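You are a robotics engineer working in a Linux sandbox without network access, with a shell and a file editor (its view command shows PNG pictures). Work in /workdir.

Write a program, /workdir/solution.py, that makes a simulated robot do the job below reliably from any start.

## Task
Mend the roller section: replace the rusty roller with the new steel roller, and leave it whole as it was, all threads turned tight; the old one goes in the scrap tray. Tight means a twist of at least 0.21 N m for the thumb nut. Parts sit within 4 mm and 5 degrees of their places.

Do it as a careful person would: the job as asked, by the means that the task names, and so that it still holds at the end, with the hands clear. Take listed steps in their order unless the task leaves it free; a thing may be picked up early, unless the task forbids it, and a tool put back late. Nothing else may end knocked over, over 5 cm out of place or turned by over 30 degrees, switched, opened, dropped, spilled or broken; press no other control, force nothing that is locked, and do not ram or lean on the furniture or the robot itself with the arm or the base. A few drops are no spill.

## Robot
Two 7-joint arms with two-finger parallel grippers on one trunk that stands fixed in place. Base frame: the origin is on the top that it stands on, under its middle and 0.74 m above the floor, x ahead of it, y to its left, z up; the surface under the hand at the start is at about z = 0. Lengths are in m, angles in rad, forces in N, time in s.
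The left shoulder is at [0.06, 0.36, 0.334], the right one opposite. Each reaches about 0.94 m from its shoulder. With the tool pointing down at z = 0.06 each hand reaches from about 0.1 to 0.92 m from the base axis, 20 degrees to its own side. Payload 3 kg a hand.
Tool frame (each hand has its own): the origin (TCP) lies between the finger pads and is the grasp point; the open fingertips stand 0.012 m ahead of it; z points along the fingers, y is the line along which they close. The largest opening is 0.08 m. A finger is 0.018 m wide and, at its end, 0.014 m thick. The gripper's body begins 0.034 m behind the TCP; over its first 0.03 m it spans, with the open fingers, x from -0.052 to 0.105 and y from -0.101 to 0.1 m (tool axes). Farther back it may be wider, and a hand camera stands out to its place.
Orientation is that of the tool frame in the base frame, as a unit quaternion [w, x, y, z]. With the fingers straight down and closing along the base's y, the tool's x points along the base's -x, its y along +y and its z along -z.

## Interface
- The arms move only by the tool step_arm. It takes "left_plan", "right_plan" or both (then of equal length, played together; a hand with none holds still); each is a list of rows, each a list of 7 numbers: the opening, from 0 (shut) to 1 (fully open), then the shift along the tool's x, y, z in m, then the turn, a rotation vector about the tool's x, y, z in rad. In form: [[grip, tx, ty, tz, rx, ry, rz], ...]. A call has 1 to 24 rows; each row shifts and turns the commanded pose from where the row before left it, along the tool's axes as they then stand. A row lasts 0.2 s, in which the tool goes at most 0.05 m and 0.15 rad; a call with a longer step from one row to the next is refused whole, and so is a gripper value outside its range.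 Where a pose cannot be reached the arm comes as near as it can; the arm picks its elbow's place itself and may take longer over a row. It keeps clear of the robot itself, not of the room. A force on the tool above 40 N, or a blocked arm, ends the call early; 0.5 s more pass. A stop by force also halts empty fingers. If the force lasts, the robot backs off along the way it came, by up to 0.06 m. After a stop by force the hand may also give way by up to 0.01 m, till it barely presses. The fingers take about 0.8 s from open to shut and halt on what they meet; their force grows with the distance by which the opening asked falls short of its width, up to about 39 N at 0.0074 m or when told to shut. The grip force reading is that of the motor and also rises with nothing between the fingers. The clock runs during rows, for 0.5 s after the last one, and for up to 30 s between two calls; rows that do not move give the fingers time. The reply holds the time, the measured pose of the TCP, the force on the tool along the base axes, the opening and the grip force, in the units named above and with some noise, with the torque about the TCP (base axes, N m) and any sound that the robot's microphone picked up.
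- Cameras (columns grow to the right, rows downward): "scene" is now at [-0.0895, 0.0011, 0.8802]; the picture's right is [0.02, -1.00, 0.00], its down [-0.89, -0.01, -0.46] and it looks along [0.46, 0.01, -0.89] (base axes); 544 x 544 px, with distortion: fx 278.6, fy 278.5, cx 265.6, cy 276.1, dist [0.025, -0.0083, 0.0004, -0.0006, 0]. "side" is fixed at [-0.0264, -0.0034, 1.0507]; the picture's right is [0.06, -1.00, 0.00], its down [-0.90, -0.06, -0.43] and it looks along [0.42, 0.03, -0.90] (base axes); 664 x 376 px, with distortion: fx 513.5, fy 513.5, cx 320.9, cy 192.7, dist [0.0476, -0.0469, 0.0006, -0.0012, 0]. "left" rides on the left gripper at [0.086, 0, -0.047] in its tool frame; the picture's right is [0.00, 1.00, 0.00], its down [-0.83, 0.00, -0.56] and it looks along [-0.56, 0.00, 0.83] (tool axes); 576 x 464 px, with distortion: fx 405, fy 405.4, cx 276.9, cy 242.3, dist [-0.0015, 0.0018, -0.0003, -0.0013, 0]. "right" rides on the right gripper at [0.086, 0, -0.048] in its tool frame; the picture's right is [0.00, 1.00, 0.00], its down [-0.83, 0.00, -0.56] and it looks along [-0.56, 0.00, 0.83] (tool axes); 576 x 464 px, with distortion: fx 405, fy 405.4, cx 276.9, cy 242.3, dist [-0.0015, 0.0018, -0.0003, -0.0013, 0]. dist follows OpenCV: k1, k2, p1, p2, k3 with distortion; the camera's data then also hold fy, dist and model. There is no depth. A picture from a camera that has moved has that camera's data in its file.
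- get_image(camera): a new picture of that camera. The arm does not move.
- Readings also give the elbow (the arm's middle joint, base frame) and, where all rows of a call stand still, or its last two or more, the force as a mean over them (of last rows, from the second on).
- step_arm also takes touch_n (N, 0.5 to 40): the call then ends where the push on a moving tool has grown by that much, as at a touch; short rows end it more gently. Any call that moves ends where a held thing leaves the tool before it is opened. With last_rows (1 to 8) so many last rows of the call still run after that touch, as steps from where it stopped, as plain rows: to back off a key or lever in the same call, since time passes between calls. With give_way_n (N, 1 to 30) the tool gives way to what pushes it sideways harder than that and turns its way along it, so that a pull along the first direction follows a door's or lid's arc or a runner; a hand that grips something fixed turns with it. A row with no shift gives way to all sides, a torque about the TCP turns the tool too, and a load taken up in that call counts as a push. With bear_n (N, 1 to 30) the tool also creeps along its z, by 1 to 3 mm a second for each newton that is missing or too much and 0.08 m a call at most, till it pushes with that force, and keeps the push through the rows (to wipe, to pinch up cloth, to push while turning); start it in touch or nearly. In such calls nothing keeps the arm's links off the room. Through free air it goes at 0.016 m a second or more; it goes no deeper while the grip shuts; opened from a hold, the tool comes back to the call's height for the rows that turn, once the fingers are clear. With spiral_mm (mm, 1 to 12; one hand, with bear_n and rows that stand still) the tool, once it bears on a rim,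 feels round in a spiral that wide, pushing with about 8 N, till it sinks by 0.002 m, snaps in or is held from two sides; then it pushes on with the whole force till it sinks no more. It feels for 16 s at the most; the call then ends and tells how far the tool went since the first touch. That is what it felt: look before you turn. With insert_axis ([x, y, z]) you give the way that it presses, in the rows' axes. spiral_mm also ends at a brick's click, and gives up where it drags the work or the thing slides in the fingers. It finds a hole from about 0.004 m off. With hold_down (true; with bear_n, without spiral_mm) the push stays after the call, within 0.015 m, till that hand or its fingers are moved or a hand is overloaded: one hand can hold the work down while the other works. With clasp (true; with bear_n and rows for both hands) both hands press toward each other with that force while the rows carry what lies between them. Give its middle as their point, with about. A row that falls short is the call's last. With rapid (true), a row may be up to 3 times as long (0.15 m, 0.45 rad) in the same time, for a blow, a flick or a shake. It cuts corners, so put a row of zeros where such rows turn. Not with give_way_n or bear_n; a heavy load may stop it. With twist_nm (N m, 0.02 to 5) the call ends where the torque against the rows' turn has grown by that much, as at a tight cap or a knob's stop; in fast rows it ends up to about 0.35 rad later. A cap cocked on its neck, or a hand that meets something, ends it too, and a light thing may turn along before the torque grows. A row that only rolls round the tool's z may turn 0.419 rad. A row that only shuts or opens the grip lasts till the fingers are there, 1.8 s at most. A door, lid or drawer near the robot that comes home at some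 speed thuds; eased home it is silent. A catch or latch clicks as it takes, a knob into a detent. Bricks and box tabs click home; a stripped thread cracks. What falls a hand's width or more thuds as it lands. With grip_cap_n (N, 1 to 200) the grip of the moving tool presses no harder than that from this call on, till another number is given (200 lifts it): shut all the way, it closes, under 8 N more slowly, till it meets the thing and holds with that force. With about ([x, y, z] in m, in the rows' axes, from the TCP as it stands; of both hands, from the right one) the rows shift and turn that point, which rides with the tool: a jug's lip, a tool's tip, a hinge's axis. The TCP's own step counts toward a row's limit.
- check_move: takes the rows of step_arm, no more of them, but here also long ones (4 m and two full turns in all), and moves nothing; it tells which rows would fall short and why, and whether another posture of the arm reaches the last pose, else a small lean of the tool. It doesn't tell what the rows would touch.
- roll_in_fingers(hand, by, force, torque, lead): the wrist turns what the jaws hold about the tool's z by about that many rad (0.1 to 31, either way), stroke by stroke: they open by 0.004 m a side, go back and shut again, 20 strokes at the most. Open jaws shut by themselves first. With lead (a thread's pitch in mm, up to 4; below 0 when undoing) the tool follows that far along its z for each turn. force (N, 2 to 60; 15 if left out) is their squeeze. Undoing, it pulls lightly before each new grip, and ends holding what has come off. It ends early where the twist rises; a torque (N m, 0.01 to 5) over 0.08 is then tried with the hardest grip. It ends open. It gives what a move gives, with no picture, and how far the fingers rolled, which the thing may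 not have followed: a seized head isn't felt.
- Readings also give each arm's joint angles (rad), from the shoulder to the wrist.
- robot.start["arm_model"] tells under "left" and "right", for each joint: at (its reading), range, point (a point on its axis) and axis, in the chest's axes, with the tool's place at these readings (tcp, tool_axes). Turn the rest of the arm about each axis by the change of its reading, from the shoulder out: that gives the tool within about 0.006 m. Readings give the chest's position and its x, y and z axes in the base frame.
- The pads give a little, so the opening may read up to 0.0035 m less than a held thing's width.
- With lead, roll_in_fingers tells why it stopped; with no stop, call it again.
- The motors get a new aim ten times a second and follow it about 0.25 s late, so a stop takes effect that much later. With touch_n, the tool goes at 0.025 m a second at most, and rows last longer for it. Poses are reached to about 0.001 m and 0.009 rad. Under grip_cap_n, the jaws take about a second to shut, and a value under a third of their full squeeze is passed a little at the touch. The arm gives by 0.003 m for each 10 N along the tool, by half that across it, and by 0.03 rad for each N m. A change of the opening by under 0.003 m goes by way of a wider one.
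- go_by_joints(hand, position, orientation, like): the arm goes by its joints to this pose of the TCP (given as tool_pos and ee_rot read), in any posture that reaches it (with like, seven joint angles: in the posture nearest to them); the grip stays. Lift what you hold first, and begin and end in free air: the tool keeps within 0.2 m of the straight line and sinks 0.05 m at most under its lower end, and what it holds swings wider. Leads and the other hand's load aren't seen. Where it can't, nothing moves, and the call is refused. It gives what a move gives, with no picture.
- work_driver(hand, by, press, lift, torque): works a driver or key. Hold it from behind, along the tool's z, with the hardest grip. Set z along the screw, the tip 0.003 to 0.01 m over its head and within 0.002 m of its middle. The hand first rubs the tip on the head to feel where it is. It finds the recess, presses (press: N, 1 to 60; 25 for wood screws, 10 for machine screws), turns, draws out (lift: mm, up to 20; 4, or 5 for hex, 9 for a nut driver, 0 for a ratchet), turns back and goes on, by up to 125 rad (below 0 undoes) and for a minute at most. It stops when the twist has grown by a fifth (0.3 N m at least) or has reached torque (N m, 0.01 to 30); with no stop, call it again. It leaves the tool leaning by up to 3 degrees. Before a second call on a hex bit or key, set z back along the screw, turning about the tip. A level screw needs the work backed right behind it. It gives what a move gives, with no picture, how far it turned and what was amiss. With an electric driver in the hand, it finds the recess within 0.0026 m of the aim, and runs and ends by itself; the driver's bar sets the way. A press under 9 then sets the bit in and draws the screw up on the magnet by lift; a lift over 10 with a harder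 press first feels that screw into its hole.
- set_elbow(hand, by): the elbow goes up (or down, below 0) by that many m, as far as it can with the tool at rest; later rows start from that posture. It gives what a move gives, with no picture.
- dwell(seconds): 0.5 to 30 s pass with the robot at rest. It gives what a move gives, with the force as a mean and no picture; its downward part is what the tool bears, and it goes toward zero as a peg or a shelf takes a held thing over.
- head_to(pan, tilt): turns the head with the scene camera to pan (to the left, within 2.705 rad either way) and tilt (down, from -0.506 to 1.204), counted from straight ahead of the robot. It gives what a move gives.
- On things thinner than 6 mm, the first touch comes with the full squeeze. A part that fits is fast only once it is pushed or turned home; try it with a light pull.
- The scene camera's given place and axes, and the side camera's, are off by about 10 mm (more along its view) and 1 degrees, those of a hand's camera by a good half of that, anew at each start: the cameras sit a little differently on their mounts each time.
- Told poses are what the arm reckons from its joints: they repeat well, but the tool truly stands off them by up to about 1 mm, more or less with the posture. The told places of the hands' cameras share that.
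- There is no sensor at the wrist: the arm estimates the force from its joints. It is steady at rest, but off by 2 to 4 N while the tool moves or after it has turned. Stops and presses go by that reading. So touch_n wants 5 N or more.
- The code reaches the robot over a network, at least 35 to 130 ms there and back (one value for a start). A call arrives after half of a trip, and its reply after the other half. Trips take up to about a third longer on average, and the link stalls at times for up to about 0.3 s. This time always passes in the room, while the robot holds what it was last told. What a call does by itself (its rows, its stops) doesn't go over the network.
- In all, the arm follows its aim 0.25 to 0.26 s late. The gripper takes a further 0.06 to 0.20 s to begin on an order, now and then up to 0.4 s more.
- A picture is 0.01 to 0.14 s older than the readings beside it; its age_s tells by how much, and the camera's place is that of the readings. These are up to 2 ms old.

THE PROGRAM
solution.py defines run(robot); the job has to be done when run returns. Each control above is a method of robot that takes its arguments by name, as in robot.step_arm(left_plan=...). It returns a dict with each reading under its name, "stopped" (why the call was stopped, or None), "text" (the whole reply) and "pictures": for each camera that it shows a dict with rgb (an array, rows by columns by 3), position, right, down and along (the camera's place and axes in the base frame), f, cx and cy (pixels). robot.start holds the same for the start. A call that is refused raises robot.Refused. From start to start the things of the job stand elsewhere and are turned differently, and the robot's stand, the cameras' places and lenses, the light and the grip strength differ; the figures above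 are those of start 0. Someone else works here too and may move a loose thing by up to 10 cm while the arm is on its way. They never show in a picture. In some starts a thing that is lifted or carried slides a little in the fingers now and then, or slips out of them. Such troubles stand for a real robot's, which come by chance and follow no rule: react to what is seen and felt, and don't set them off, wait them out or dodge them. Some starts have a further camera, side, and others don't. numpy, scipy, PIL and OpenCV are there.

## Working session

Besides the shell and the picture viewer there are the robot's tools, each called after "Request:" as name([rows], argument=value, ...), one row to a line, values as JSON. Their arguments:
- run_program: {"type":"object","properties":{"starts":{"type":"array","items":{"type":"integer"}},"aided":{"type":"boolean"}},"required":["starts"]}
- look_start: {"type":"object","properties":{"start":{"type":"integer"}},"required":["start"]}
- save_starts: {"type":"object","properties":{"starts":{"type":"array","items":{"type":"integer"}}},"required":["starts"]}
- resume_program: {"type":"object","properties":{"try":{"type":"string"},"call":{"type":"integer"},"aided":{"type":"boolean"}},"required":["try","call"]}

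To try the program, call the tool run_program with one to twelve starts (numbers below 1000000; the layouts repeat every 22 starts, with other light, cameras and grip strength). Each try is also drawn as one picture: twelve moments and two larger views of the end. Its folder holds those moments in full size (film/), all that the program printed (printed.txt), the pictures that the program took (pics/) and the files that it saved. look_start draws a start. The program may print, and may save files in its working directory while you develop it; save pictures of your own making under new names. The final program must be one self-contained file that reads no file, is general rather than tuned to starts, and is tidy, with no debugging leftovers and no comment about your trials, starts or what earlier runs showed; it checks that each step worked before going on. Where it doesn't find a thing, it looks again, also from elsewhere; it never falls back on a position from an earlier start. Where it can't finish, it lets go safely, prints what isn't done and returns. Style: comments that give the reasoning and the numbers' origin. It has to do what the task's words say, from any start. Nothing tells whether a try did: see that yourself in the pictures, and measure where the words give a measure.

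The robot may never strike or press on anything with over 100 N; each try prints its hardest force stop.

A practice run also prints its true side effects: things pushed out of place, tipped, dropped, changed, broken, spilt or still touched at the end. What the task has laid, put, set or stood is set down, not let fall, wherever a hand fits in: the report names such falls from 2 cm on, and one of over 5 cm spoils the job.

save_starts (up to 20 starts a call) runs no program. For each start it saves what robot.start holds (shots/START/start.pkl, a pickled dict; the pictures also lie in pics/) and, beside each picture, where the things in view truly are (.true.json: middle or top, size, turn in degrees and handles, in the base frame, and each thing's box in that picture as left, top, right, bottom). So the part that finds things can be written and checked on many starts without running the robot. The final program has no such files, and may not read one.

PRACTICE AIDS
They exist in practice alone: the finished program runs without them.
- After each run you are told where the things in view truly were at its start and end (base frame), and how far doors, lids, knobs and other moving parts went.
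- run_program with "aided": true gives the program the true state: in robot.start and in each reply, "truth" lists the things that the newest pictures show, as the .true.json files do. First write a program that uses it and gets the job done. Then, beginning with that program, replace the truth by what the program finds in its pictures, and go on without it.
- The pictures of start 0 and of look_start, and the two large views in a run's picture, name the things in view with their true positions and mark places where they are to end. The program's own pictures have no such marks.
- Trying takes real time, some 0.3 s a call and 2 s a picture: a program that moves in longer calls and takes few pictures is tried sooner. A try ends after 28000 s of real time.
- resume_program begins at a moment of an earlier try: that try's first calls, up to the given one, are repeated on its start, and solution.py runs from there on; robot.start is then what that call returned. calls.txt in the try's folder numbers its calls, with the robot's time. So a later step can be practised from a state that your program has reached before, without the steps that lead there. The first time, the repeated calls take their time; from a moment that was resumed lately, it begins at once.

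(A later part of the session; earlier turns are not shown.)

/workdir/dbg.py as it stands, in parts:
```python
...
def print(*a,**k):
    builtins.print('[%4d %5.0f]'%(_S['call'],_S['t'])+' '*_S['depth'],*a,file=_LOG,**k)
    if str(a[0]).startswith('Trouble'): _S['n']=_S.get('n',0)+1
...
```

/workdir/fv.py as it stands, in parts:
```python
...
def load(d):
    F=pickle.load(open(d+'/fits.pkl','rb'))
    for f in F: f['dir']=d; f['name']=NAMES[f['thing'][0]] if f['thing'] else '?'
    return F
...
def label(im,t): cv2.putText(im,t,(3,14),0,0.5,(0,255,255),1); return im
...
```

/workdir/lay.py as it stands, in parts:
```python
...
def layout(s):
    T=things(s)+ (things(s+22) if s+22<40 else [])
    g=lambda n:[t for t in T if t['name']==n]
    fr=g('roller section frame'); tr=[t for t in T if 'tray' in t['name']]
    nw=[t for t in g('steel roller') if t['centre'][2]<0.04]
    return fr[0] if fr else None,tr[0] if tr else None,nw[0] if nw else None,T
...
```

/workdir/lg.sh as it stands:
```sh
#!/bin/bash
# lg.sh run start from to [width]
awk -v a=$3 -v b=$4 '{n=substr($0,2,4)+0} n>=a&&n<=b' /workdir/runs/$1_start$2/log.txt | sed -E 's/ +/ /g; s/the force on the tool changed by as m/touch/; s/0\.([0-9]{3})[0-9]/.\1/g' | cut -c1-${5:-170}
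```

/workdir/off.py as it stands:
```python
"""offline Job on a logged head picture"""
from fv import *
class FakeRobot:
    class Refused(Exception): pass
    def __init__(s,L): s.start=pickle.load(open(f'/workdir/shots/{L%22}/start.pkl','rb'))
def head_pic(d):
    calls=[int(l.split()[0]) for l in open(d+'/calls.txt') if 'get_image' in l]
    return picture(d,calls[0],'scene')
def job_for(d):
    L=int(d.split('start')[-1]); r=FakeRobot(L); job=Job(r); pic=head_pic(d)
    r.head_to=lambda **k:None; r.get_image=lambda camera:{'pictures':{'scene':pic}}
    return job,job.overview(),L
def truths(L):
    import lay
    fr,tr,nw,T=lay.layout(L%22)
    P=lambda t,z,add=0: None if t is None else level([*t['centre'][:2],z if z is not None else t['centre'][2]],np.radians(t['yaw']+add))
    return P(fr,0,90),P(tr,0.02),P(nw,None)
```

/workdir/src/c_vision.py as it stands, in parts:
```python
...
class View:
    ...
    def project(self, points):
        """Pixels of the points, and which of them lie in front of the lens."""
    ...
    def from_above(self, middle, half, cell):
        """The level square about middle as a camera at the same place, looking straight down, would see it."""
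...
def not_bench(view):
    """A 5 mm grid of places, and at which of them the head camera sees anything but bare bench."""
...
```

```bash
cd /workdir && cat src/c_vision.py; cat t29.py
```

```text
REACHES = (30, 20, 12, 8, 5, 3, 2.5, 2)  # how many pixels from the outline an edge is looked for, round by round


class View:
    """One picture and the camera that took it."""

    def __init__(self, picture, mount, hidden_by=()):
        u, _, v = np.linalg.svd(np.array([picture['right'], picture['down'], picture['along']]).T)
        self.told_axes, self.told_eye = u @ v, np.array(picture['position'], float)
        self.told = pose_of(self.told_eye, self.told_axes)
        self.focal = np.array([picture['f'], picture.get('fy', picture['f'])])
        self.centre = np.array([picture['cx'], picture['cy']])
        self.dist = picture.get('dist', np.zeros(5))
        self.size = np.array(picture['rgb'].shape[1::-1])
        self.hidden_by = list(hidden_by)
        self.set_mount(mount)
        rgb = self.rgb = picture['rgb'].astype(np.float32)
        red, green, blue = cv2.split(cv2.GaussianBlur(rgb, (0, 0), 0.8))
        self.channels = {'light': (red + green + blue) / 3,
                         'yellow': (red + green) / 2 - blue,
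                         'red': red - green}

    def set_mount(self, mount):
        """mount: the camera's true shift and turn from its told place, in its own axes."""
        self.eye = self.told_eye + self.told_axes @ mount[:3]
        self.axes = self.told_axes @ turn(mount[3:])

    def within(self, pose):
        """The same view, reckoned in the axes of that pose."""
        view, back = copy.copy(self), inverse(pose)
        view.eye, view.axes = point(back, self.eye), rotation(back) @ self.axes
        view.hidden_by = [(parts, compose(back, theirs)) for parts, theirs in self.hidden_by]
        return view

    def project(self, points):
        """Pixels of the points, and which of them lie in front of the lens."""
        local = (points - self.eye) @ self.axes
        x, y = (local[:, :2] / np.maximum(local[:, 2:], 1e-4)).T
        r2 = np.minimum(x * x + y * y, 3.0)
        k1, k2, p1, p2, k3 = self.dist
        radial = 1 + r2 * (k1 + r2 * (k2 + r2 * k3))
        bent = np.c_[x * radial + 2 * p1 * x * y + p2 * (r2 + 2 * x * x),
                     y * radial + 2 * p2 * x * y + p1 * (r2 + 2 * y * y)]
        return bent * self.focal + self.centre, (x * x + y * y < 25) & (local[:, 2] > 0.005)

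    def inside(self, pixels, border=3):
        return ((pixels > border) & (pixels < self.size - 1 - border)).all(axis=1)

    def covered(self, places):
        """Which places lie behind something else."""
        found = np.zeros(len(places), bool)
        for parts, pose in self.hidden_by:
            found |= hidden(self.eye, places, parts, pose)
        return found

    def sample(self, image, pixels):
        pixels = pixels.astype(np.float32)
        return cv2.remap(image, pixels[..., 0], pixels[..., 1], cv2.INTER_LINEAR, borderMode=cv2.BORDER_REPLICATE)

    def from_above(self, middle, half, cell):
        """The level square about middle as a camera at the same place, looking straight down, would see it."""
        count = int(round(half / cell))
        steps = np.arange(-count, count + 1) * cell
        x, y = np.meshgrid(steps, -steps)
        places = np.c_[x.ravel(), y.ravel(), 0 * x.ravel()] + middle
        pixels, ahead = self.project(places)
        shown = ahead & self.inside(pixels)
        shown[shown] = ~self.covered(places[shown])
        blur = 0.3 * cell * self.focal[0] / np.linalg.norm(middle - self.eye)
        picture = dict(rgb=self.sample(cv2.GaussianBlur(self.rgb, (0, 0), blur), pixels.reshape(*x.shape, 2)),
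                       position=self.eye, right=[1, 0, 0], down=[0, -1, 0], along=[0, 0, -1],
                       f=(self.eye[2] - middle[2]) / cell,
                       cx=count + (self.eye[0] - middle[0]) / cell, cy=count - (self.eye[1] - middle[1]) / cell)
        above = View(picture, np.zeros(6))
        above.places, above.shown = places.reshape(*x.shape, 3), shown.reshape(x.shape)
        return above


def hidden(eye, points, parts, pose):
    """Which points have a solid part between them and the eye."""
    axes = rotation(pose)
    eye, rays = (eye - pose[:3]) @ axes, (points - eye) @ axes
    found = np.zeros(len(points), bool)
    for part in parts:
        if part.planes is not None:
            # Shrunk by 0.4 mm, so that a part does not hide its own outline.
            gap = part.planes[:, :3] @ eye + part.planes[:, 3] + 0.0004
            slope = rays @ part.planes[:, :3].T
            cut = -gap / np.where(slope == 0, 1e-12, slope)
            enter = np.where(slope < 0, cut, 0).max(axis=1)
            found |= enter < np.minimum(np.where(slope >= 0, cut, 1).min(axis=1), 1)
    return found


def outline(view, parts, pose, spacing=5.0, whole=False):
    """Points on the parts' visible outlines: place, pixel, outward normal in the picture, part."""
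    rows = []
    for index, part in enumerate(parts):
        rim = part.rim(view, pose) if part.channels else []
        if len(rim) < 2:
            continue
        side = np.diff(view.project(rim)[0], axis=0)
        length = np.hypot(*side.T) + 1e-9
        ends = np.cumsum(length)
        count = max(int(ends[-1] / spacing), 8)
        at = (np.arange(count) + 0.5) * ends[-1] / count
        k = np.searchsorted(ends, at)
        share = ((at - ends[k]) / length[k] + 1)[:, None]
        # Evenly spaced in the picture means evenly spaced in inverse depth.
        near, far = (1 / ((rim[i] - view.eye) @ view.axes[:, 2:]) for i in (k, k + 1))
        share = share * far / (share * far + (1 - share) * near)
        places = rim[k] + share * (rim[k + 1] - rim[k])
        rows.append(np.c_[places, side[k, 1] / length[k], -side[k, 0] / length[k], np.full(count, index)])
    rows = np.vstack(rows) if rows else np.zeros((0, 6))
    pixels = view.project(rows[:, :3])[0]
    rows, pixels = rows[view.inside(pixels) | whole], pixels[view.inside(pixels) | whole]
    keep = ~hidden(view.eye, rows[:, :3], parts, pose) & ~view.covered(rows[:, :3])
    return rows[keep, :3], pixels[keep], rows[keep, 3:5], rows[keep, 5].astype(int)


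def edge_offsets(view, parts, pixels, normals, which, reach):
    """How far out along each normal the nearest sharp step lies, in pixels (nan: none)."""
    steps = np.arange(-reach - 4, reach + 4.01, 0.5)
    offsets = np.full(len(pixels), np.nan)
    tangents = normals[:, ::-1] * [1, -1]
    for index in np.unique(which):
        part, rows = parts[index], which == index
        line = pixels[rows, None] + steps[:, None] * normals[rows, None]
        profile = np.array([sum(view.sample(view.channels[name], line + k * tangents[rows, None]) for k in (-1.5, 0, 1.5)) / 3
                            for name in part.channels])
        fall = (profile[..., :-4] - profile[..., 4:]) / 2
        # Shading and highlights on steel change smoothly: take off the slope 2.5 px to either side.
        sharp = fall[..., 5:-5] - (fall[..., :-10] + fall[..., 10:]) / 2
        fall, at = fall[..., 5:-5], steps[7:-7]
        sign = part.sign or np.sign(fall)
        strength = np.minimum(sign * fall, 2 * sign * sharp).max(axis=0)
        score = np.sqrt(np.maximum(strength, 0)) * np.exp(-0.5 * (at / reach) ** 2)
        peak = (strength[:, 1:-1] >= strength[:, :-2]) & (strength[:, 1:-1] > strength[:, 2:])
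        best = np.argmax(score[:, 1:-1] * peak, axis=1) + 1
        n = np.arange(len(best))
        a, b, c = (strength[n, best + k] for k in (-1, 0, 1))
        fine = 0.25 * (a - c) / np.minimum(a - 2 * b + c, -1e-6)
        offsets[rows] = np.where(peak[n, best - 1] & (b > 1.5), at[best] + fine, np.nan)
    return offsets


def fit(views, parts, pose, slack, mount=None, mount_slack=None, reaches=REACHES, trace=None):
    """Move the pose (and the camera's mount, if given) till the outlines lie on the pictures' edges.

    slack: how far each number may be expected to stray from its first value.
    Returns the pose, the mount and the share of the outline that lies within 1.5 px of an edge.
    Short outlines count for more in it: a long edge alone would fit many a thing.
    """
    first = np.r_[pose, np.zeros(6) if mount is None else mount]
    stiffness = 1 / np.r_[slack, np.zeros(6) if mount is None else mount_slack].clip(1e-7) ** 2
    state, share = first.copy(), 0.0
    for reach in reaches:
        pose, slopes, misses, worths = state[:6], [], [], []
        hinges = np.c_[rotation(pose)[:, 0], heading(pose[5] + np.pi / 2), UP]
        for view in views:
            if mount is not None:
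                view.set_mount(state[6:])
            places, pixels, normals, which = outline(view, parts, pose)
            misses.append(edge_offsets(view, parts, pixels, normals, which, reach))
            worths.append(1 / np.sqrt(np.bincount(which)[which]))
            local = (places - view.eye) @ view.axes
            pull = normals * view.focal / local[:, 2:]
            pull = np.c_[pull, -(pull * local[:, :2]).sum(axis=1) / local[:, 2]]
            world = pull @ view.axes.T
            slopes.append(np.c_[world, np.cross(places - pose[:3], world) @ hinges, -pull, -np.cross(local, pull)])
            if trace is not None and reach == reaches[-1]:
                trace.append((view, places, pixels, normals, which, misses[-1]))
        slope, miss, worth = np.vstack(slopes), np.concatenate(misses), np.concatenate(worths)
        found = np.isfinite(miss)
        if found.sum() < 8:
            return first[:6], first[6:], 0.0
        slope, miss, step = slope[found], miss[found], np.zeros(12)
        for width in reach * np.array([1, 0.6, 0.4, 0.3, 0.3]):
            # Neighbouring points err together, so each counts as if good to 2 px only.
            weight = 0.25 / (1 + ((miss - slope @ step) / width) ** 2) ** 2
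            step = np.linalg.solve((slope.T * weight) @ slope + np.diag(stiffness),
                                   slope.T @ (weight * miss) + stiffness * (first - state))
        state += step
        share = worth[found] @ (abs(miss - slope @ step) < 1.5) / worth.sum()
    return state[:6], state[6:], share


def refine(view, parts, guess, slack):
    """The best of several fits: (share, pose). A long reach mends a poor guess, but may lose a good one."""
    best = 0.0, guess
    for skip in (4, 2, 0):
        pose, _, share = fit([view], parts, guess, slack, reaches=REACHES[skip:])
        best = max(best, (share, pose), key=first_of)
        if share > 0.9:
            break
    return best


def search(view, parts, middle, half, yaws, cell, count=12):
    """The level poses about middle at which the outline best matches the picture's edges: (score, pose)."""
    reach = int(max(np.hypot(*part.corners[:, :2].T).max() for part in parts) * 1.3 / cell) + 4
    rise = np.median([part.corners[:, 2].mean() for part in parts if part.channels]) * UP
    above = view.from_above(middle + rise, half + reach * cell, cell)
    shown = cv2.erode(above.shown.astype(np.uint8), np.ones((5, 5)))
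    edges = {}
    for name, image in above.channels.items():
        slope = (cv2.Sobel(image, cv2.CV_32F, 1, 0) + 1j * cv2.Sobel(image, cv2.CV_32F, 0, 1)) / 8
        # Steps of over some 4 grey levels a cell count alike; the bench's streaks are weaker.
        edges[name] = -slope / (abs(slope) + 4) * shown
    centre = above.project((middle + rise)[None])[0][0]
    best, best_yaw = np.full(shown.shape, -1.0), np.zeros(shown.shape)
    for yaw in yaws:
        _, pixels, normals, which = outline(above, parts, level(middle, yaw), 1.0, whole=True)
        columns, rows = np.clip(np.round(pixels - centre).astype(int) + reach, 0, 2 * reach).T
        kernels = {}
        for index in np.unique(which):
            part, chosen = parts[index], which == index
            normal = normals[chosen] @ [1, 1j]
            kernel = kernels.setdefault((part.channels[0], part.sign == 0), np.zeros((2 * reach + 1,) * 2, complex))
            # Doubling the angles makes a step count alike in either sense.
            np.add.at(kernel, (rows[chosen], columns[chosen]), part.sign * normal if part.sign else normal ** 2)
        score = 0
        for (channel, either), kernel in kernels.items():
            edge = edges[channel] ** 2 / (abs(edges[channel]) + 1e-6) if either else edges[channel]
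            for half_of in (np.real, np.imag):
                score += cv2.filter2D(half_of(edge).astype(np.float32), -1, half_of(kernel).astype(np.float32) / len(which))
        best_yaw[score > best] = yaw
        best = np.maximum(best, score)
    best, best_yaw, places = (a[reach:-reach, reach:-reach] for a in (best.astype(np.float32), best_yaw, above.places))
    peaks = np.argwhere(best == cv2.dilate(best, np.ones((7, 7))))
    peaks = peaks[np.argsort(-best[tuple(peaks.T)])[:count]]
    return [(best[r, c], level(places[r, c] - rise, best_yaw[r, c])) for r, c in peaks]


def colour(view, places):
    """Median hue (degrees), saturation and brightness of the picture at these places."""
    pixels, ahead = view.project(places)
    pixels = pixels[ahead & view.inside(pixels)]
    if not len(pixels):
        return np.full(3, np.nan)
    rgb = np.median(view.sample(view.rgb, pixels[None]), axis=1, keepdims=True)
    hue, saturation, brightness = cv2.cvtColor(rgb.astype(np.float32), cv2.COLOR_RGB2HSV)[0, 0]
    return np.array([wrap(hue, 360), saturation, brightness])


def large_patches(mask, cells):
    _, patch, stats, _ = cv2.connectedComponentsWithStats(mask.astype(np.uint8))
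    return mask & (stats[patch, cv2.CC_STAT_AREA] > cells)


def not_bench(view):
    """A 5 mm grid of places, and at which of them the head camera sees anything but bare bench."""
    above = view.from_above(BENCH, 0.8, 0.005)
    light = above.channels['light'] + 10
    shade = np.log(cv2.GaussianBlur(light, (0, 0), 0.7))
    slope = np.hypot(cv2.Sobel(shade, cv2.CV_32F, 1, 0), cv2.Sobel(shade, cv2.CV_32F, 0, 1)) / 8
    tint = np.dstack([above.channels[name] / light for name in ('yellow', 'red')])
    # Most of what lies near the middle is bench. The limits are about twice its streaks and shading.
    near = np.linalg.norm(above.places - BENCH, axis=2) < 0.45
    odd = ((slope > 0.035) | (np.linalg.norm(tint - np.median(tint[near], axis=0), axis=2) > 0.1)
           | (abs(shade - np.median(shade[near])) > 0.35) | ~above.shown)
    return above.places, large_patches(odd, 12)
from off import *
ims=[]
for d in sys.argv[1:]:
    d='runs/'+d; F=load(d); job,view,L=job_for(d)
    first=next(f for f in F if all(p is not None for p in f['poses']) and f['by']!='calibrate' and f['name'].startswith('nut'))
    for t,p in zip(job.things,first['poses']): t.pose=p
    job.map_clutter(view)
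    ab=view.from_above(BENCH,0.6,0.002); im=ab.rgb.astype(np.uint8).copy(); ov=im.copy()
    for tree,c in ((job.low_clutter,(0,255,0)),(job.tall_clutter,(255,0,0))):
        for p in ab.project(np.c_[tree.data,np.zeros(len(tree.data))])[0]: cv2.circle(ov,tuple(p.round().astype(int)),2,c,-1)
    im=cv2.addWeighted(im,0.75,ov,0.25,0); im=np.rot90(im)[120:480].copy()
    ims.append(label(im,d))
cv2.imwrite('v/a.png',np.vstack([np.hstack(ims[k:k+2]) for k in range(0,len(ims),2)])[...,::-1])
```

```bash
cd /workdir && python3 t29.py 029_start157 029_start158; ./lg.sh 029 158 255 310 | grep -v unreach
```

```text
[ 257 513] measure keeper 1.00 [ .258 0.242 .056 -.001 .001 0.151 ] d [ 0.1 -0.2 -0.1 -1.2 0.6 -3.4] ERR [-0.7 0. -0.3] -0.3 tilt 0 | 0:108/108 2:8/8 4:6/6 6:8/8
[ 260 518] measure keeper 0.98 [ .258 .242 .057 -.001 .000 .150] d [-0. 0.2 0.4 -0.2 -1. -0.7] ERR [-0.7 0.3 0.1] -0.4 tilt 0 | 0:184/184 4:11/13
[ 274 531] grasp keeper [0.266 .243 .064 .000 0.002 .154] in [-0.007 0. -0.008 0. 0. -0. ] gap .021 F 37.0 q [ 1. 0.7 0.3 1.9 -0.3 0.7 1.3]
[ 277 534] check_hold keeper True 0.96 [-7.7 -0.4 -8.1 0.1 1.8 -4.1] ERR [-0.1 0.1 -1. ] -0.4 tilt 0 | 0:180/185 4:20/22
[ 277 534] park right
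[ 277 534] free_spots keeper [ 0.55 -0.37 .939] room 0.095
[ 281 547] stop: touch z .037 F [-3.1, -1.4, 0.7] grip .021 37.1
[ 282 548] stop: touch z .037 F [0.7, 0.3, 0.1] grip .021 36.8
[ 282 548] Trouble: something is in the way of the keeper.
[ 282 548] recover right
[ 283 550] take_off keeper right
[ 284 550] check_hold keeper True 0.95 [-7.8 -0.5 -8.1 0.1 0.5 -4.8] ERR [ 0.4 -0.7 -1.1] -0.3 tilt 1 | 0:182/186 4:19/22
[ 284 550] park right
[ 284 550] free_spots keeper [ 0.55 -0.37 .942] room 0.095
[ 287 558] stop: touch z .037 F [-0.1, 0.9, -0.6] grip .021 36.9
[ 288 559] stop: touch z .036 F [-0.8, -0.7, 0.8] grip .021 36.4
[ 288 559] Trouble: something is in the way of the keeper.
[ 288 559] recover right
[ 289 561] park right
[ 289 561] free_spots keeper [ 0.55 -0.37 0.947] room 0.095
[ 292 569] stop: touch z .037 F [0.4, -0.1, 3.3] grip .021 37.2
[ 293 570] stop: touch z .036 F [-0.2, 0.4, 1.0] grip .021 37.2
[ 294 571] stop: touch z .036 F [-0.7, -1.4, 0.9] grip .021 37.3
[ 294 571] Trouble: something is in the way of the keeper.
[ 294 571] recover right
[ 295 573] take_off keeper right
[ 296 573] check_hold keeper True 0.98 [-7.9 -0.5 -8.1 0.1 0.5 -4.8] ERR [ 0.3 -1. -0.9] 0.1 tilt 0 | 0:183/186 4:21/22
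[ 296 573] park right
[ 296 573] free_spots keeper [ 0.55 -0.37 .949] room 0.095
[ 299 581] stop: touch z .037 F [1.1, -2.5, -0.2] grip .021 37.0
[ 300 582] stop: touch z .036 F [0.8, -0.7, 1.0] grip .021 37.2
[ 301 583] stop: touch z .036 F [0.4, -1.0, 3.5] grip .021 36.6
[ 301 583] Trouble: something is in the way of the keeper.
[ 301 583] recover right
[ 302 586] park right
[ 302 586] free_spots keeper [ 0.55 -0.37 .958] room 0.095
[ 305 593] stop: touch z .038 F [-0.6, -0.2, 3.0] grip .021 37.0
[ 306 594] stop: touch z .038 F [-0.4, -1.8, -0.5] grip .021 36.8
[ 306 594] Trouble: something is in the way of the keeper.
[ 306 594] recover right
[ 306 594] Not done: ABORT
[ 306 594] END cpu 68
```

View /workdir/v/a.png

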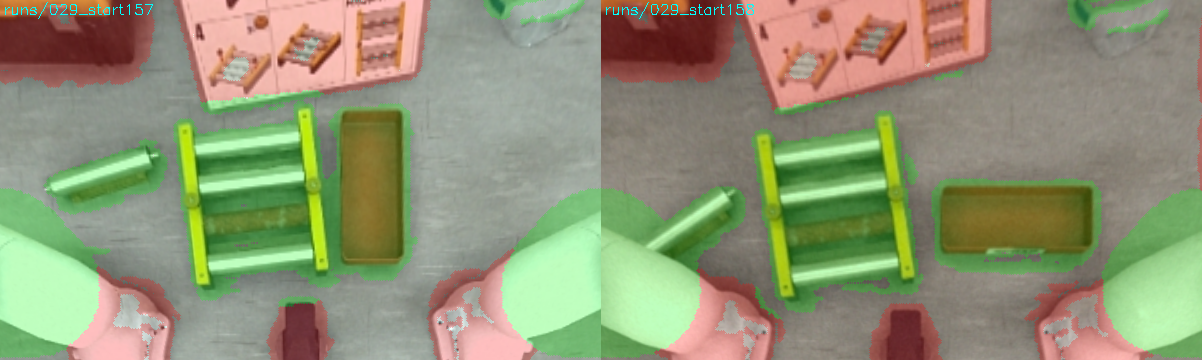

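```bash
cd /workdir && cat off.py; ls runs/029_start158 runs/029_start158/pics | head -40; python3 - <<'E'
import json,glob
for s in range(22):
    f=glob.glob(f'shots/{s}/pics/*scene.true.json') or glob.glob(f'shots/{s}/*scene.true.json')
    T=json.load(open(f[0]))
    T=T if isinstance(T,list) else T.get('things',T)
    print(s,[(t['name'][:8],t.get('centre'),t.get('size'),t.get('yaw')) for t in T if t['name'] not in('steel roller','rusty roller','thumb nut','yellow keeper bar','roller section frame','scrap tray','tool box lid','leaflet','tool box')])
E
```

```text
"""offline Job on a logged head picture"""
from fv import *
class FakeRobot:
    class Refused(Exception): pass
    def __init__(s,L): s.start=pickle.load(open(f'/workdir/shots/{L%22}/start.pkl','rb'))
def head_pic(d):
    calls=[int(l.split()[0]) for l in open(d+'/calls.txt') if 'get_image' in l]
    return picture(d,calls[0],'scene')
def job_for(d):
    L=int(d.split('start')[-1]); r=FakeRobot(L); job=Job(r); pic=head_pic(d)
    r.head_to=lambda **k:None; r.get_image=lambda camera:{'pictures':{'scene':pic}}
    return job,job.overview(),L
def truths(L):
    import lay
    fr,tr,nw,T=lay.layout(L%22)
    P=lambda t,z,add=0: None if t is None else level([*t['centre'][:2],z if z is not None else t['centre'][2]],np.radians(t['yaw']+add))
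    return P(fr,0,90),P(tr,0.02),P(nw,None)
runs/029_start158:
calls.txt
film
film.png
fits.pkl
log.txt
pics
printed.txt
solution.py

runs/029_start158/pics:
000_left.json
000_left.png
000_right.json
000_right.png
000_scene.json
000_scene.png
000_side.json
000_side.png
014_scene.json
014_scene.png
024_right.json
024_right.png
028_right.json
028_right.png
031_right.json
031_right.png
036_right.json
036_right.png
040_right.json
040_right.png
043_right.json
043_right.png
060_left.json
060_left.png
064_left.json
064_left.png
067_left.json
067_left.png
072_left.json
0 [('safety g', [0.68, -0.52, 0.037], [0.164, 0.159, 0.076], -65.0)]
1 [('safety g', [0.68, -0.57, 0.037], [0.164, 0.159, 0.076], -65.0)]
2 [('safety g', [0.68, -0.57, 0.037], [0.164, 0.159, 0.076], -65.0)]
3 [('roller c', [0.357, 0.388, 0.01], [0.16, 0.06, 0.019], -74.0)]
4 [('roller c', [0.256, 0.428, 0.01], [0.16, 0.06, 0.019], -56.0)]
5 [('roller c', [0.32, 0.354, 0.01], [0.16, 0.06, 0.019], -66.0), ('safety g', [0.68, -0.47, 0.037], [0.164, 0.159, 0.076], -65.0)]
6 [('safety g', [0.68, -0.57, 0.037], [0.164, 0.159, 0.076], -65.0)]
7 [('safety g', [0.68, -0.57, 0.037], [0.164, 0.159, 0.076], -65.0)]
8 [('safety g', [0.68, -0.57, 0.037], [0.164, 0.159, 0.076], -65.0)]
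9 [('roller c', [0.346, 0.383, 0.01], [0.16, 0.06, 0.019], -76.0)]
10 [('safety g', [0.68, -0.47, 0.037], [0.164, 0.159, 0.076], -65.0)]
11 [('safety g', [0.68, -0.67, 0.037], [0.164, 0.159, 0.076], -65.0)]
12 [('roller c', [0.25, 0.46, 0.01], [0.16, 0.06, 0.019], -90.0), ('safety g', [0.68, -0.37, 0.037], [0.164, 0.159, 0.076], -65.0)]
13 [('safety g', [0.68, -0.47, 0.037], [0.164, 0.159, 0.076], -65.0)]
14 [('safety g', [0.68, -0.57, 0.037], [0.164, 0.159, 0.076], -65.0)]
15 [('safety g', [0.68, -0.67, 0.037], [0.164, 0.159, 0.076], -65.0)]
16 [('roller c', [0.25, 0.36, 0.01], [0.16, 0.06, 0.019], -90.0), ('safety g', [0.68, -0.47, 0.037], [0.164, 0.159, 0.076], -65.0)]
17 []
18 [('safety g', [0.68, -0.57, 0.037], [0.164, 0.159, 0.076], -65.0)]
19 [('roller c', [0.25, 0.36, 0.01], [0.16, 0.06, 0.019], -90.0)]
20 [('safety g', [0.68, -0.47, 0.037], [0.164, 0.159, 0.076], -65.0)]
21 [('safety g', [0.68, -0.57, 0.037], [0.164, 0.159, 0.076], -65.0)]
```

```bash
cd /workdir && cat > t30.py <<'E'
from off import *
import glob
ds=sorted(d for d in glob.glob('runs/0[12]*_start*') if os.path.exists(d+'/fits.pkl') and os.path.exists(d+'/calls.txt'))
ims=[];seen=set()
for d in ds[::-1]:
    L=int(d.split('start')[-1])
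    if L in seen: continue
    try: job,view,L=job_for(d)
    except Exception as e: continue
    seen.add(L)
    import lay
    fr,tr,nw,T=lay.layout(L%22)
    box_=[t for t in T if t['name']=='tool box']
    gy=(box_[0]['centre'][1]-0.99) if box_ else -0.5
    mid=np.array([0.68,gy,0])
    ab=view.from_above(mid,0.2,0.002); im=ab.rgb.astype(np.uint8).copy(); ov=im.copy()
    g,odd=not_bench(view)
    for p in ab.project(g[odd])[0]: cv2.circle(ov,tuple(p.round().astype(int)),1,(255,0,0),-1)
    im2=cv2.addWeighted(im,0.6,ov,0.4,0)
    ims.append(label(np.ascontiguousarray(np.hstack([np.rot90(im),np.rot90(im2)])),str(L)))
    if len(ims)==15: break
while len(ims)%3: ims.append(0*ims[0])
cv2.imwrite('v/a.png',np.vstack([np.hstack(ims[k:k+3]) for k in range(0,len(ims),3)])[...,::-1])
E
python3 t30.py
```

```text
Traceback (most recent call last):
  File "/workdir/t30.py", line 3, in <module>
    ds=sorted(d for d in glob.glob('runs/0[12]*_start*') if os.path.exists(d+'/fits.pkl') and os.path.exists(d+'/calls.txt'))
  File "/workdir/t30.py", line 3, in <genexpr>
    ds=sorted(d for d in glob.glob('runs/0[12]*_start*') if os.path.exists(d+'/fits.pkl') and os.path.exists(d+'/calls.txt'))
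                                                            ^^
NameError: name 'os' is not defined. Did you forget to import 'os'?
```

View /workdir/v/a.png

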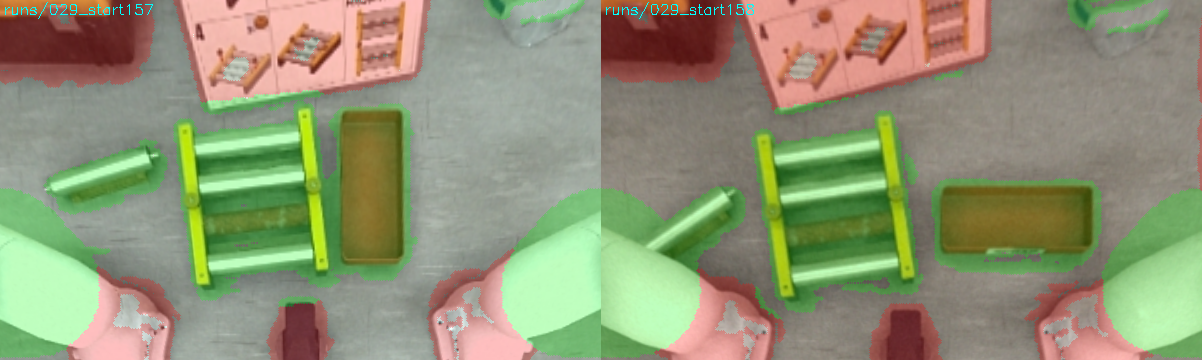

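```bash
cd /workdir && sed -i 's/^import glob/import glob,os/' t30.py && python3 t30.py
```

```text
(no output)
```

View /workdir/v/a.png

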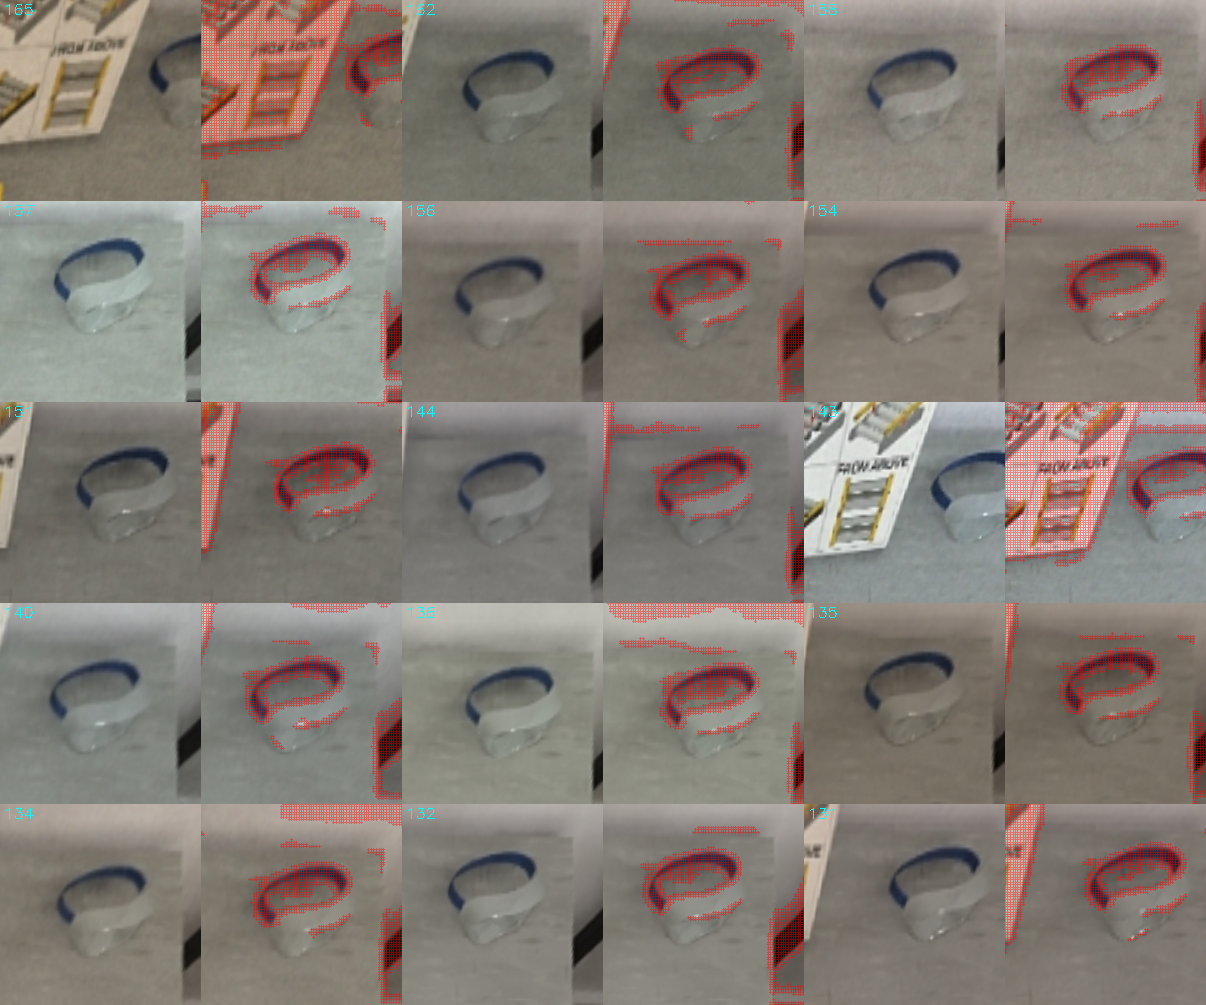

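```bash
cd /workdir && ./lg.sh 029 165 255 310 | grep -v unreach; echo; ./lg.sh 029 165 372 400 | grep -v unreach; echo; ./lg.sh 029 154 120 160 | grep -v unreach
```

```text
[ 256 493] measure keeper 1.00 [ .429 .335 .007 -.001 .002 -.901] d [-0.4 0.1 0.8 0.3 3.8 -0.7] ERR [-0.4 0.3 0.3] 0.3 tilt 0 | 0:151/151 4:8/8 6:8/8
[ 256 493] scrap rusty roller left
[ 259 497] measure rusty roller 1.00 [ .272 -.139 .044 -.000 -.003 1.4573] d [ 0.8 0.1 -0. -0. -3.7 3.6] ERR [ 0.2 -0.6 -0.1] 0.5 tilt 0 | 0:68/68 1:14/14 2:67/67 3:14/14
[ 262 502] measure rusty roller 0.99 [ .271 -0.139 .045 -.000 -.000 1.4555] d [-0.7 0.7 0.9 0. 2.6 -1.8] ERR [-0.5 0. 0.8] 0.4 tilt 0 | 0:64/65 1:35/35 2:65/65 4:3/3
[ 271 511] grasp rusty roller [ .277 -.089 .050 .005 .003 -1.684 ] in [ 0.05 -0. -0.005 0. 0.001 -0. ] gap .039 F 38.8 q [ 0.1 0.7 0.9 2.3 -1. 0.6 0.1]
[ 274 514] wary leg left [ 0.28 -0.09 0.12 0.01 0.01 -1.68]
[ 275 515] wary leg left [ 0.28 -0.09 0.12 0.01 0.01 -1.68]
[ 276 516] wary leg left [ 0.39 -0.23 0.12 0. 0. -1.63]
[ 278 525] wary leg left [ 0.26 -0.37 0.12 0. -0. -1.57]
[ 280 533] wary leg left [ 0.26 -0.37 0.12 0. -0. -1.57]
[ 281 534] wary leg left [ 0.26 -0.37 0.12 0. -0. -1.57]
[ 283 535] check_hold rusty roller True 0.98 [50.2 -0.2 -5.7 0. 1. -0.5] ERR [-0.2 0.1 -0.7] -0.4 tilt 0 | 0:47/47 2:47/47 3:52/52 5:69/73
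[ 284 535] measure scrap tray 0.82 [ .264 -.466 .019 -0. 0.001 1.5687] d [ 0.1 -0.3 0. 0. 0.6 -0.5] ERR [-0.1 -1.4 -0.7] -0.1 tilt 0 | 0:141/172
[ 287 544] Trouble: the rusty roller did not touch down.
[ 287 544] recover left
[ 288 548] scrap rusty roller left
[ 292 548] wary leg left [ 0.26 -0.41 0.11 -0. -0. -1.57]
[ 293 549] wary leg left [ 0.26 -0.41 0.12 -0. -0. -1.57]
[ 294 550] wary leg left [ 0.35 -0.3 0.12 -0. -0. -1.57]
[ 296 557] wary leg left [ 0.27 -0.36 0.12 0. -0. -1.57]
[ 297 562] wary leg left [ 0.27 -0.36 0.12 0. -0. -1.57]
[ 298 562] wary leg left [ 0.27 -0.36 0.12 0. -0. -1.57]
[ 300 563] check_hold rusty roller True 0.98 [50.3 -0.3 -5.9 0. 3.2 -1. ] ERR [ 0.4 -0. -0.6] -0.2 tilt 0 | 0:47/47 2:46/47 3:52/52 5:68/73
[ 301 563] measure scrap tray 0.77 [ .265 -.467 .019 0. .001 1.5697] d [ 0.3 -0.7 0.3 0. 0.3 1. ] ERR [ 0.2 -2.1 -0.4] -0.1 tilt 0 | 0:107/139
[ 304 571] stop: touch z .029 F [-0.2, -2.0, -3.6] grip .039 38.7
[ 305 572] stop: touch z .029 F [0.2, -0.7, -2.3] grip .039 39.0
[ 308 576] wary leg left [ 0.26 -0.4 0.06 -0. -0. -1.57]
[ 309 577] wary leg left [ 0.25 -0.36 0.32 -0. -0. -1.57]

[ 380 707] measure keeper 1.00 [ .444 .200 .007 -.001 .002 -.898] d [ 0.3 -0. -0.2 -0.1 -0.3 -0.1] ERR [-0.1 0.2 0.3] -0.5 tilt 0 | 0:151/151 4:8/8 6:8/8
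[ 383 710] measure keeper 0.76 [ .435 .192 .006 -.000 .001 -.901] d [-9.1 -7.3 -0.5 0.7 -1.4 -3.2] ERR [-43.2 55.9 -0.2] 0.4 tilt 0 | 0:185/185 4:0/18
[ 383 710] Trouble: the keeper is no longer where it was.
[ 383 710] recover left
[ 385 713] put_on keeper left
[ 388 715] measure keeper 0.51 [ .434 .192 .007 -.000 .001 -.901] d [-10.2 -8.1 0.1 0.8 -1.6 -3.4] ERR [-46.3 57.1 0.4] 0.3 tilt 0 | 0:113/151 4:0/8 6:0/8
[ 388 715] best_fit keeper 0.78 [ .482 .131 .006 .000 -.010 2.2397] ERR [ 1.5 -3.4 -0.7] 0.3 tilt 0
[ 391 723] measure keeper 1.00 [ .480 .134 .006 -.019 .002 2.2391] d [ -1.9 3. -0. -20.1 12.4 -0.7] ERR [-0.4 -0.4 -0.7] 0.3 tilt 0 | 0:195/195 2:8/8 4:8/8 6:9/9
[ 395 732] measure keeper 1.00 [ .480 .134 .006 -.019 .003 2.2404] d [ 0.4 -0.1 0.2 -0.1 1.1 1.3] ERR [-0.1 -0.4 -0.5] 0.4 tilt 0 | 0:184/184 4:18/18

[ 128 267] park left
[ 128 267] free_spots thumb nut [ 0.4 -0.205 1.4371] room 0.060
[ 131 278] stop: the held thing left the tool; the com z .064 F [2.1, 3.2, -0.4] grip 0.0 33.2
[ 131 278] Trouble: the left arm stopped in row 22 (left hand): the held thing left the tool; the commanded pose is now the measured one.
[ 131 278] recover left
[ 133 281] take_off thumb nut left
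[ 136 283] measure thumb nut 0.95 [ .395 -.197 .007 -.000 -.001 -4.6077] d [-3.7 5.2 -0.3 -0.1 -1.7 -0. ] ERR [-0.3 0.7 -0.8] 0.0 tilt 0 | 0:40/42 2:11/11
[ 139 286] measure thumb nut 0.97 [ .396 -.197 .007 -.001 -.005 -4.6077] d [ 0.6 -0.2 0.5 -1.3 -3.9 0. ] ERR [ 0.3 0.4 -0.3] 0.0 tilt 0 | 0:63/64 2:15/16
[ 153 298] grasp thumb nut [ .394 -.192 .016 .000 .002 -4.5439] in [-0.005 0. -0.009 -0. -0.006 -0. ] gap .028 F 44.1 q [ 0.5 0.9 0.6 1.8 -0.7 0.7 -3.1]
[ 155 301] park left
[ 155 301] free_spots thumb nut [ 0.4 -0.205 -4.5439] room 0.060
[ 159 310] stop: touch z .016 F [-2.1, 0.6, 0.2] grip .028 44.1
[ 160 312] stop: touch z .016 F [0.7, 0.1, 2.8] grip .028 43.6
```

```bash
cd /workdir && ./lg.sh 029 154 555 681 | grep -v unreach; echo; ./lg.sh 029 157 120 160 | grep -v unreach;  echo; ./lg.sh 029 156 195 230 | grep -v unreach
```

```text
[ 567 1078] grasp thumb nut [ 0.387 .240 .016 .006 -.002 4.8965] in [-0.005 -0. -0.009 0. -0.015 0. ] gap .029 F 44.6 q [ 0.7 0.9 0.4 1.6 -0.5 0.7 -3.5]
[ 571 1084] stop: the held thing left the tool; the com z .064 F [1.4, 3.3, 1.4] grip 0.0 30.6
[ 571 1084] Trouble: the right arm stopped in row 13 (right hand): the held thing left the tool; the commanded pose is now the measured one.
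[ 571 1084] recover right
[ 573 1087] put_on thumb nut right
[ 576 1090] measure thumb nut 0.00 [.337 .205 .007 0. 0. 3.699 ] d [0. 0. 0. 0. 0. 0.] ERR [-25.8 -20.6 -0.5] 0.0 tilt 0 | 
[ 576 1090] best_fit thumb nut 0.88 [ 0.363 .225 .007 -.002 -0.002 -0. ] ERR [-0. -0.2 -0.6] 0.0 tilt 0
[ 579 1094] measure thumb nut 0.91 [ .362 .226 .007 -.010 -.002 -0. ] d [-0.1 0.4 0.3 -7.9 -0.9 -0. ] ERR [-0.1 0.2 -0.3] 0.0 tilt 0 | 0:63/68 2:16/18
[ 588 1102] grasp thumb nut [ .363 .221 .016 -.005 .000 4.8922] in [-0.005 -0. -0.009 -0. -0.001 0. ] gap .028 F 44.3 q [ 0.7 0.9 0.4 1.7 -0.5 0.7 -3.5]
[ 592 1109] stop: the held thing left the tool; the com z .119 F [-0.3, 0.9, 0.5] grip 0.0 34.4
[ 592 1109] Trouble: the right arm stopped in row 19 (right hand): the held thing left the tool; the commanded pose is now the measured one.
[ 592 1109] recover right
[ 599 1127] put_on thumb nut -
[ 607 1147] measure thumb nut 0.00 [ .331 .187 -.000 -3.144 -.000 3.3238] d [ 10. -2.3 -7.8 -3144. -0.5 0. ] ERR [ 2.5 -9.4 -8.3] 0.0 tilt 0 | 0:29/41 3:1/11
[ 607 1147] best_fit thumb nut 0.90 [ .329 .196 .007 -.003 -0.002 0. ] ERR [ 0.2 -0.8 -0.6] 0.0 tilt 0
[ 611 1155] measure thumb nut 0.84 [ .329 .197 .007 .000 -.003 0. ] d [ 0.1 1.3 0.2 3.9 -1.8 0. ] ERR [ 0.3 0.4 -0.4] 0.0 tilt 0 | 0:56/64 2:14/18
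[ 623 1167] grasp thumb nut [.329 .201 .017 .003 .449 1.7502] in [-0. 0. -0.011 0. -0.449 0. ] gap .029 F 43.9 q [ 1.3 0.9 -0.1 1.5 -0.2 1.1 -0.5]
[ 625 1170] park right
[ 625 1170] free_spots thumb nut [0.385 0.23 1.7503] room 0.066
[ 629 1180] stop: touch z .017 F [-0.8, 0.1, -0.8] grip 0.029 44.0
[ 630 1182] stop: touch z .017 F [0.0, -0.5, 0.7] grip 0.029 43.7
[ 636 1191] measure thumb nut 0.93 [.385 .229 .007 .006 .007 1.7481] d [ 0.2 -0.5 0.2 0.9 4.6 0. ] ERR [-0.7 -0.1 -0.3] 0.0 tilt 0 | 0:39/44 2:12/12
[ 639 1193] measure thumb nut 0.91 [.385 .230 .007 .007 .011 1.7481] d [0.3 0.2 0.2 0.3 4.7 0. ] ERR [-0.4 0.1 -0.1] 0.0 tilt 0 | 0:64/68 2:16/18
[ 647 1201] grasp thumb nut [.386 .225 .016 .008 0.002 4.8937] in [-0.005 -0. -0.009 -0. -0.012 0. ] gap .029 F 43.5 q [ 0.6 0.9 0.5 1.7 -0.6 0.7 -3.5]
[ 652 1208] check_hold thumb nut True 0.89 [ -4.1 0. -9.3 0.1 -10.6 -0. ] ERR [-0.9 -0. 0.4] 0.0 tilt 0 | 0:80/89 2:20/22
[ 653 1208] measure frame 0.91 [ .353 .014 .000 -.000 .002 .171] d [-0.3 -0.4 0.2 0.3 -0.4 -9.3] ERR [-0.7 -0.9 0.8] -0.2 tilt 0 | 0:3/10 2:13/13 6:47/47 7:25/27 8:46/46 
[ 658 1213] stop: touch z .095 F [-0.6, 0.3, 0.9] grip .028 43.5
[ 659 1214] stop: touch z .095 F [0.4, -0.9, 0.2] grip .028 44.2
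[ 660 1218] stop: it sank and bears again, or is held f z .088 F [0.4, -0.7, -1.3] grip .028 44.1
[ 660 1218] seat thumb nut off [-1.4 -0.1 6.6] q [ 0.8 0.4 0.3 2.2 -0.3 0.5 -2.1]
[ 660 1218] screw_on thumb nut right
[ 664 1290] roll 31 18.85 7 z .086
[ 668 1367] roll 21.0 17.628 7 the twist at the wrist rose to the torque asked for z .082
[ 671 1387] roll 3.3 3.351 2 z .081
[ 676 1395] measure thumb nut 0.92 [ .333 .126 .072 .002 -.002 .171] d [-0.2 -0. -0.6 3.5 -4.6 -0. ] ERR [-0.2 -0.5 0.1] 0.0 tilt 0 | 0:54/60 2:16/16
[ 676 1395] confirm thumb nut off [-0.2 0. -0.6 3.5 -4.6]
[ 681 1407] END cpu 52

[ 122 260] park right
[ 122 260] free_spots thumb nut [0.25 0.35 2.8222] room 0.068
[ 124 264] stop: the held thing left the tool; the com z .064 F [-1.5, 2.0, 1.5] grip 0.0 29.6
[ 124 264] Trouble: the right arm stopped in row 13 (right hand): the held thing left the tool; the commanded pose is now the measured one.
[ 124 264] recover right
[ 126 268] take_off thumb nut right
[ 129 271] measure thumb nut 0.00 [.295 .265 .007 0. 0. 3.7257] d [0. 0. 0. 0. 0. 0.] ERR [43.3 42.3 -0.5] 0.0 tilt 180 | 
[ 129 271] best_fit thumb nut 0.93 [ .251 .222 .007 -3.1449 -.000 -0. ] ERR [-0.7 -0.1 -0.8] 0.0 tilt 180
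[ 132 274] measure thumb nut 0.86 [ .251 0.223 0.007 -3.1494 -.001 -0. ] d [ 0.1 0. -0.2 -4.5 -0.8 -0. ] ERR [-0.5 -0. -1. ] 0.0 tilt 180 | 0:37/42 3:9/11
[ 136 283] measure thumb nut 0.64 [ .251 0.224 .006 -3.1489 -0.003 -0. ] d [ 0.4 1. -0.4 0.6 -1.8 0. ] ERR [-0.2 1. -1.4] 0.0 tilt 180 | 0:28/31 3:3/13
[ 136 283] Trouble: the thumb nut is no longer where it was.
[ 136 283] recover right
[ 143 300] take_off thumb nut -
[ 151 319] measure thumb nut 0.92 [ .251 .222 0.007 -3.1536 -.001 -0. ] d [ 0.4 -0.2 -0.1 -4.2 -0.7 -0. ] ERR [-0.1 -0.2 -1. ] 0.0 tilt 180 | 0:39/42 3:10/11
[ 155 328] measure thumb nut 0.77 [ .251 0.224 .006 -3.1533 -.002 -0. ] d [ 0. 1.2 -0.5 0.3 -0.5 -0. ] ERR [-0.1 1. -1.6] 0.0 tilt 180 | 0:28/30 3:6/12

[ 200 423] park right
[ 200 423] free_spots thumb nut [0.22 0.2 4.8241] room 0.090
[ 203 432] stop: the held thing left the tool; the com z .031 F [2.2, -0.4, 0.6] grip 0.0 28.9
[ 203 432] Trouble: the part slipped out of the fingers.
[ 203 432] recover right
[ 205 436] take_off thumb nut right
[ 208 438] measure thumb nut 0.94 [ .220 0.199 .007 .000 -.004 4.8228] d [-0.3 0.1 -0.1 0.3 -4.3 -0. ] ERR [-0.8 0. -0.6] 0.0 tilt 0 | 0:41/45 2:12/12
[ 211 441] measure thumb nut 0.93 [ .220 .199 0.008 -.001 -.012 4.8228] d [ 0.1 0.1 0.6 -1.8 -8.1 0. ] ERR [-0.7 0.2 -0. ] 0.0 tilt 0 | 0:63/67 2:16/17
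[ 225 454] grasp thumb nut [.220 .194 .016 .000 .002 4.8086] in [-0.005 0. -0.009 -0. -0.012 0. ] gap .028 F 37.9 q [ 0.7 0.7 0.5 2. -0.7 0.6 -3. ]
[ 227 457] park right
[ 227 457] free_spots thumb nut [0.22 0.2 4.8086] room 0.090
```

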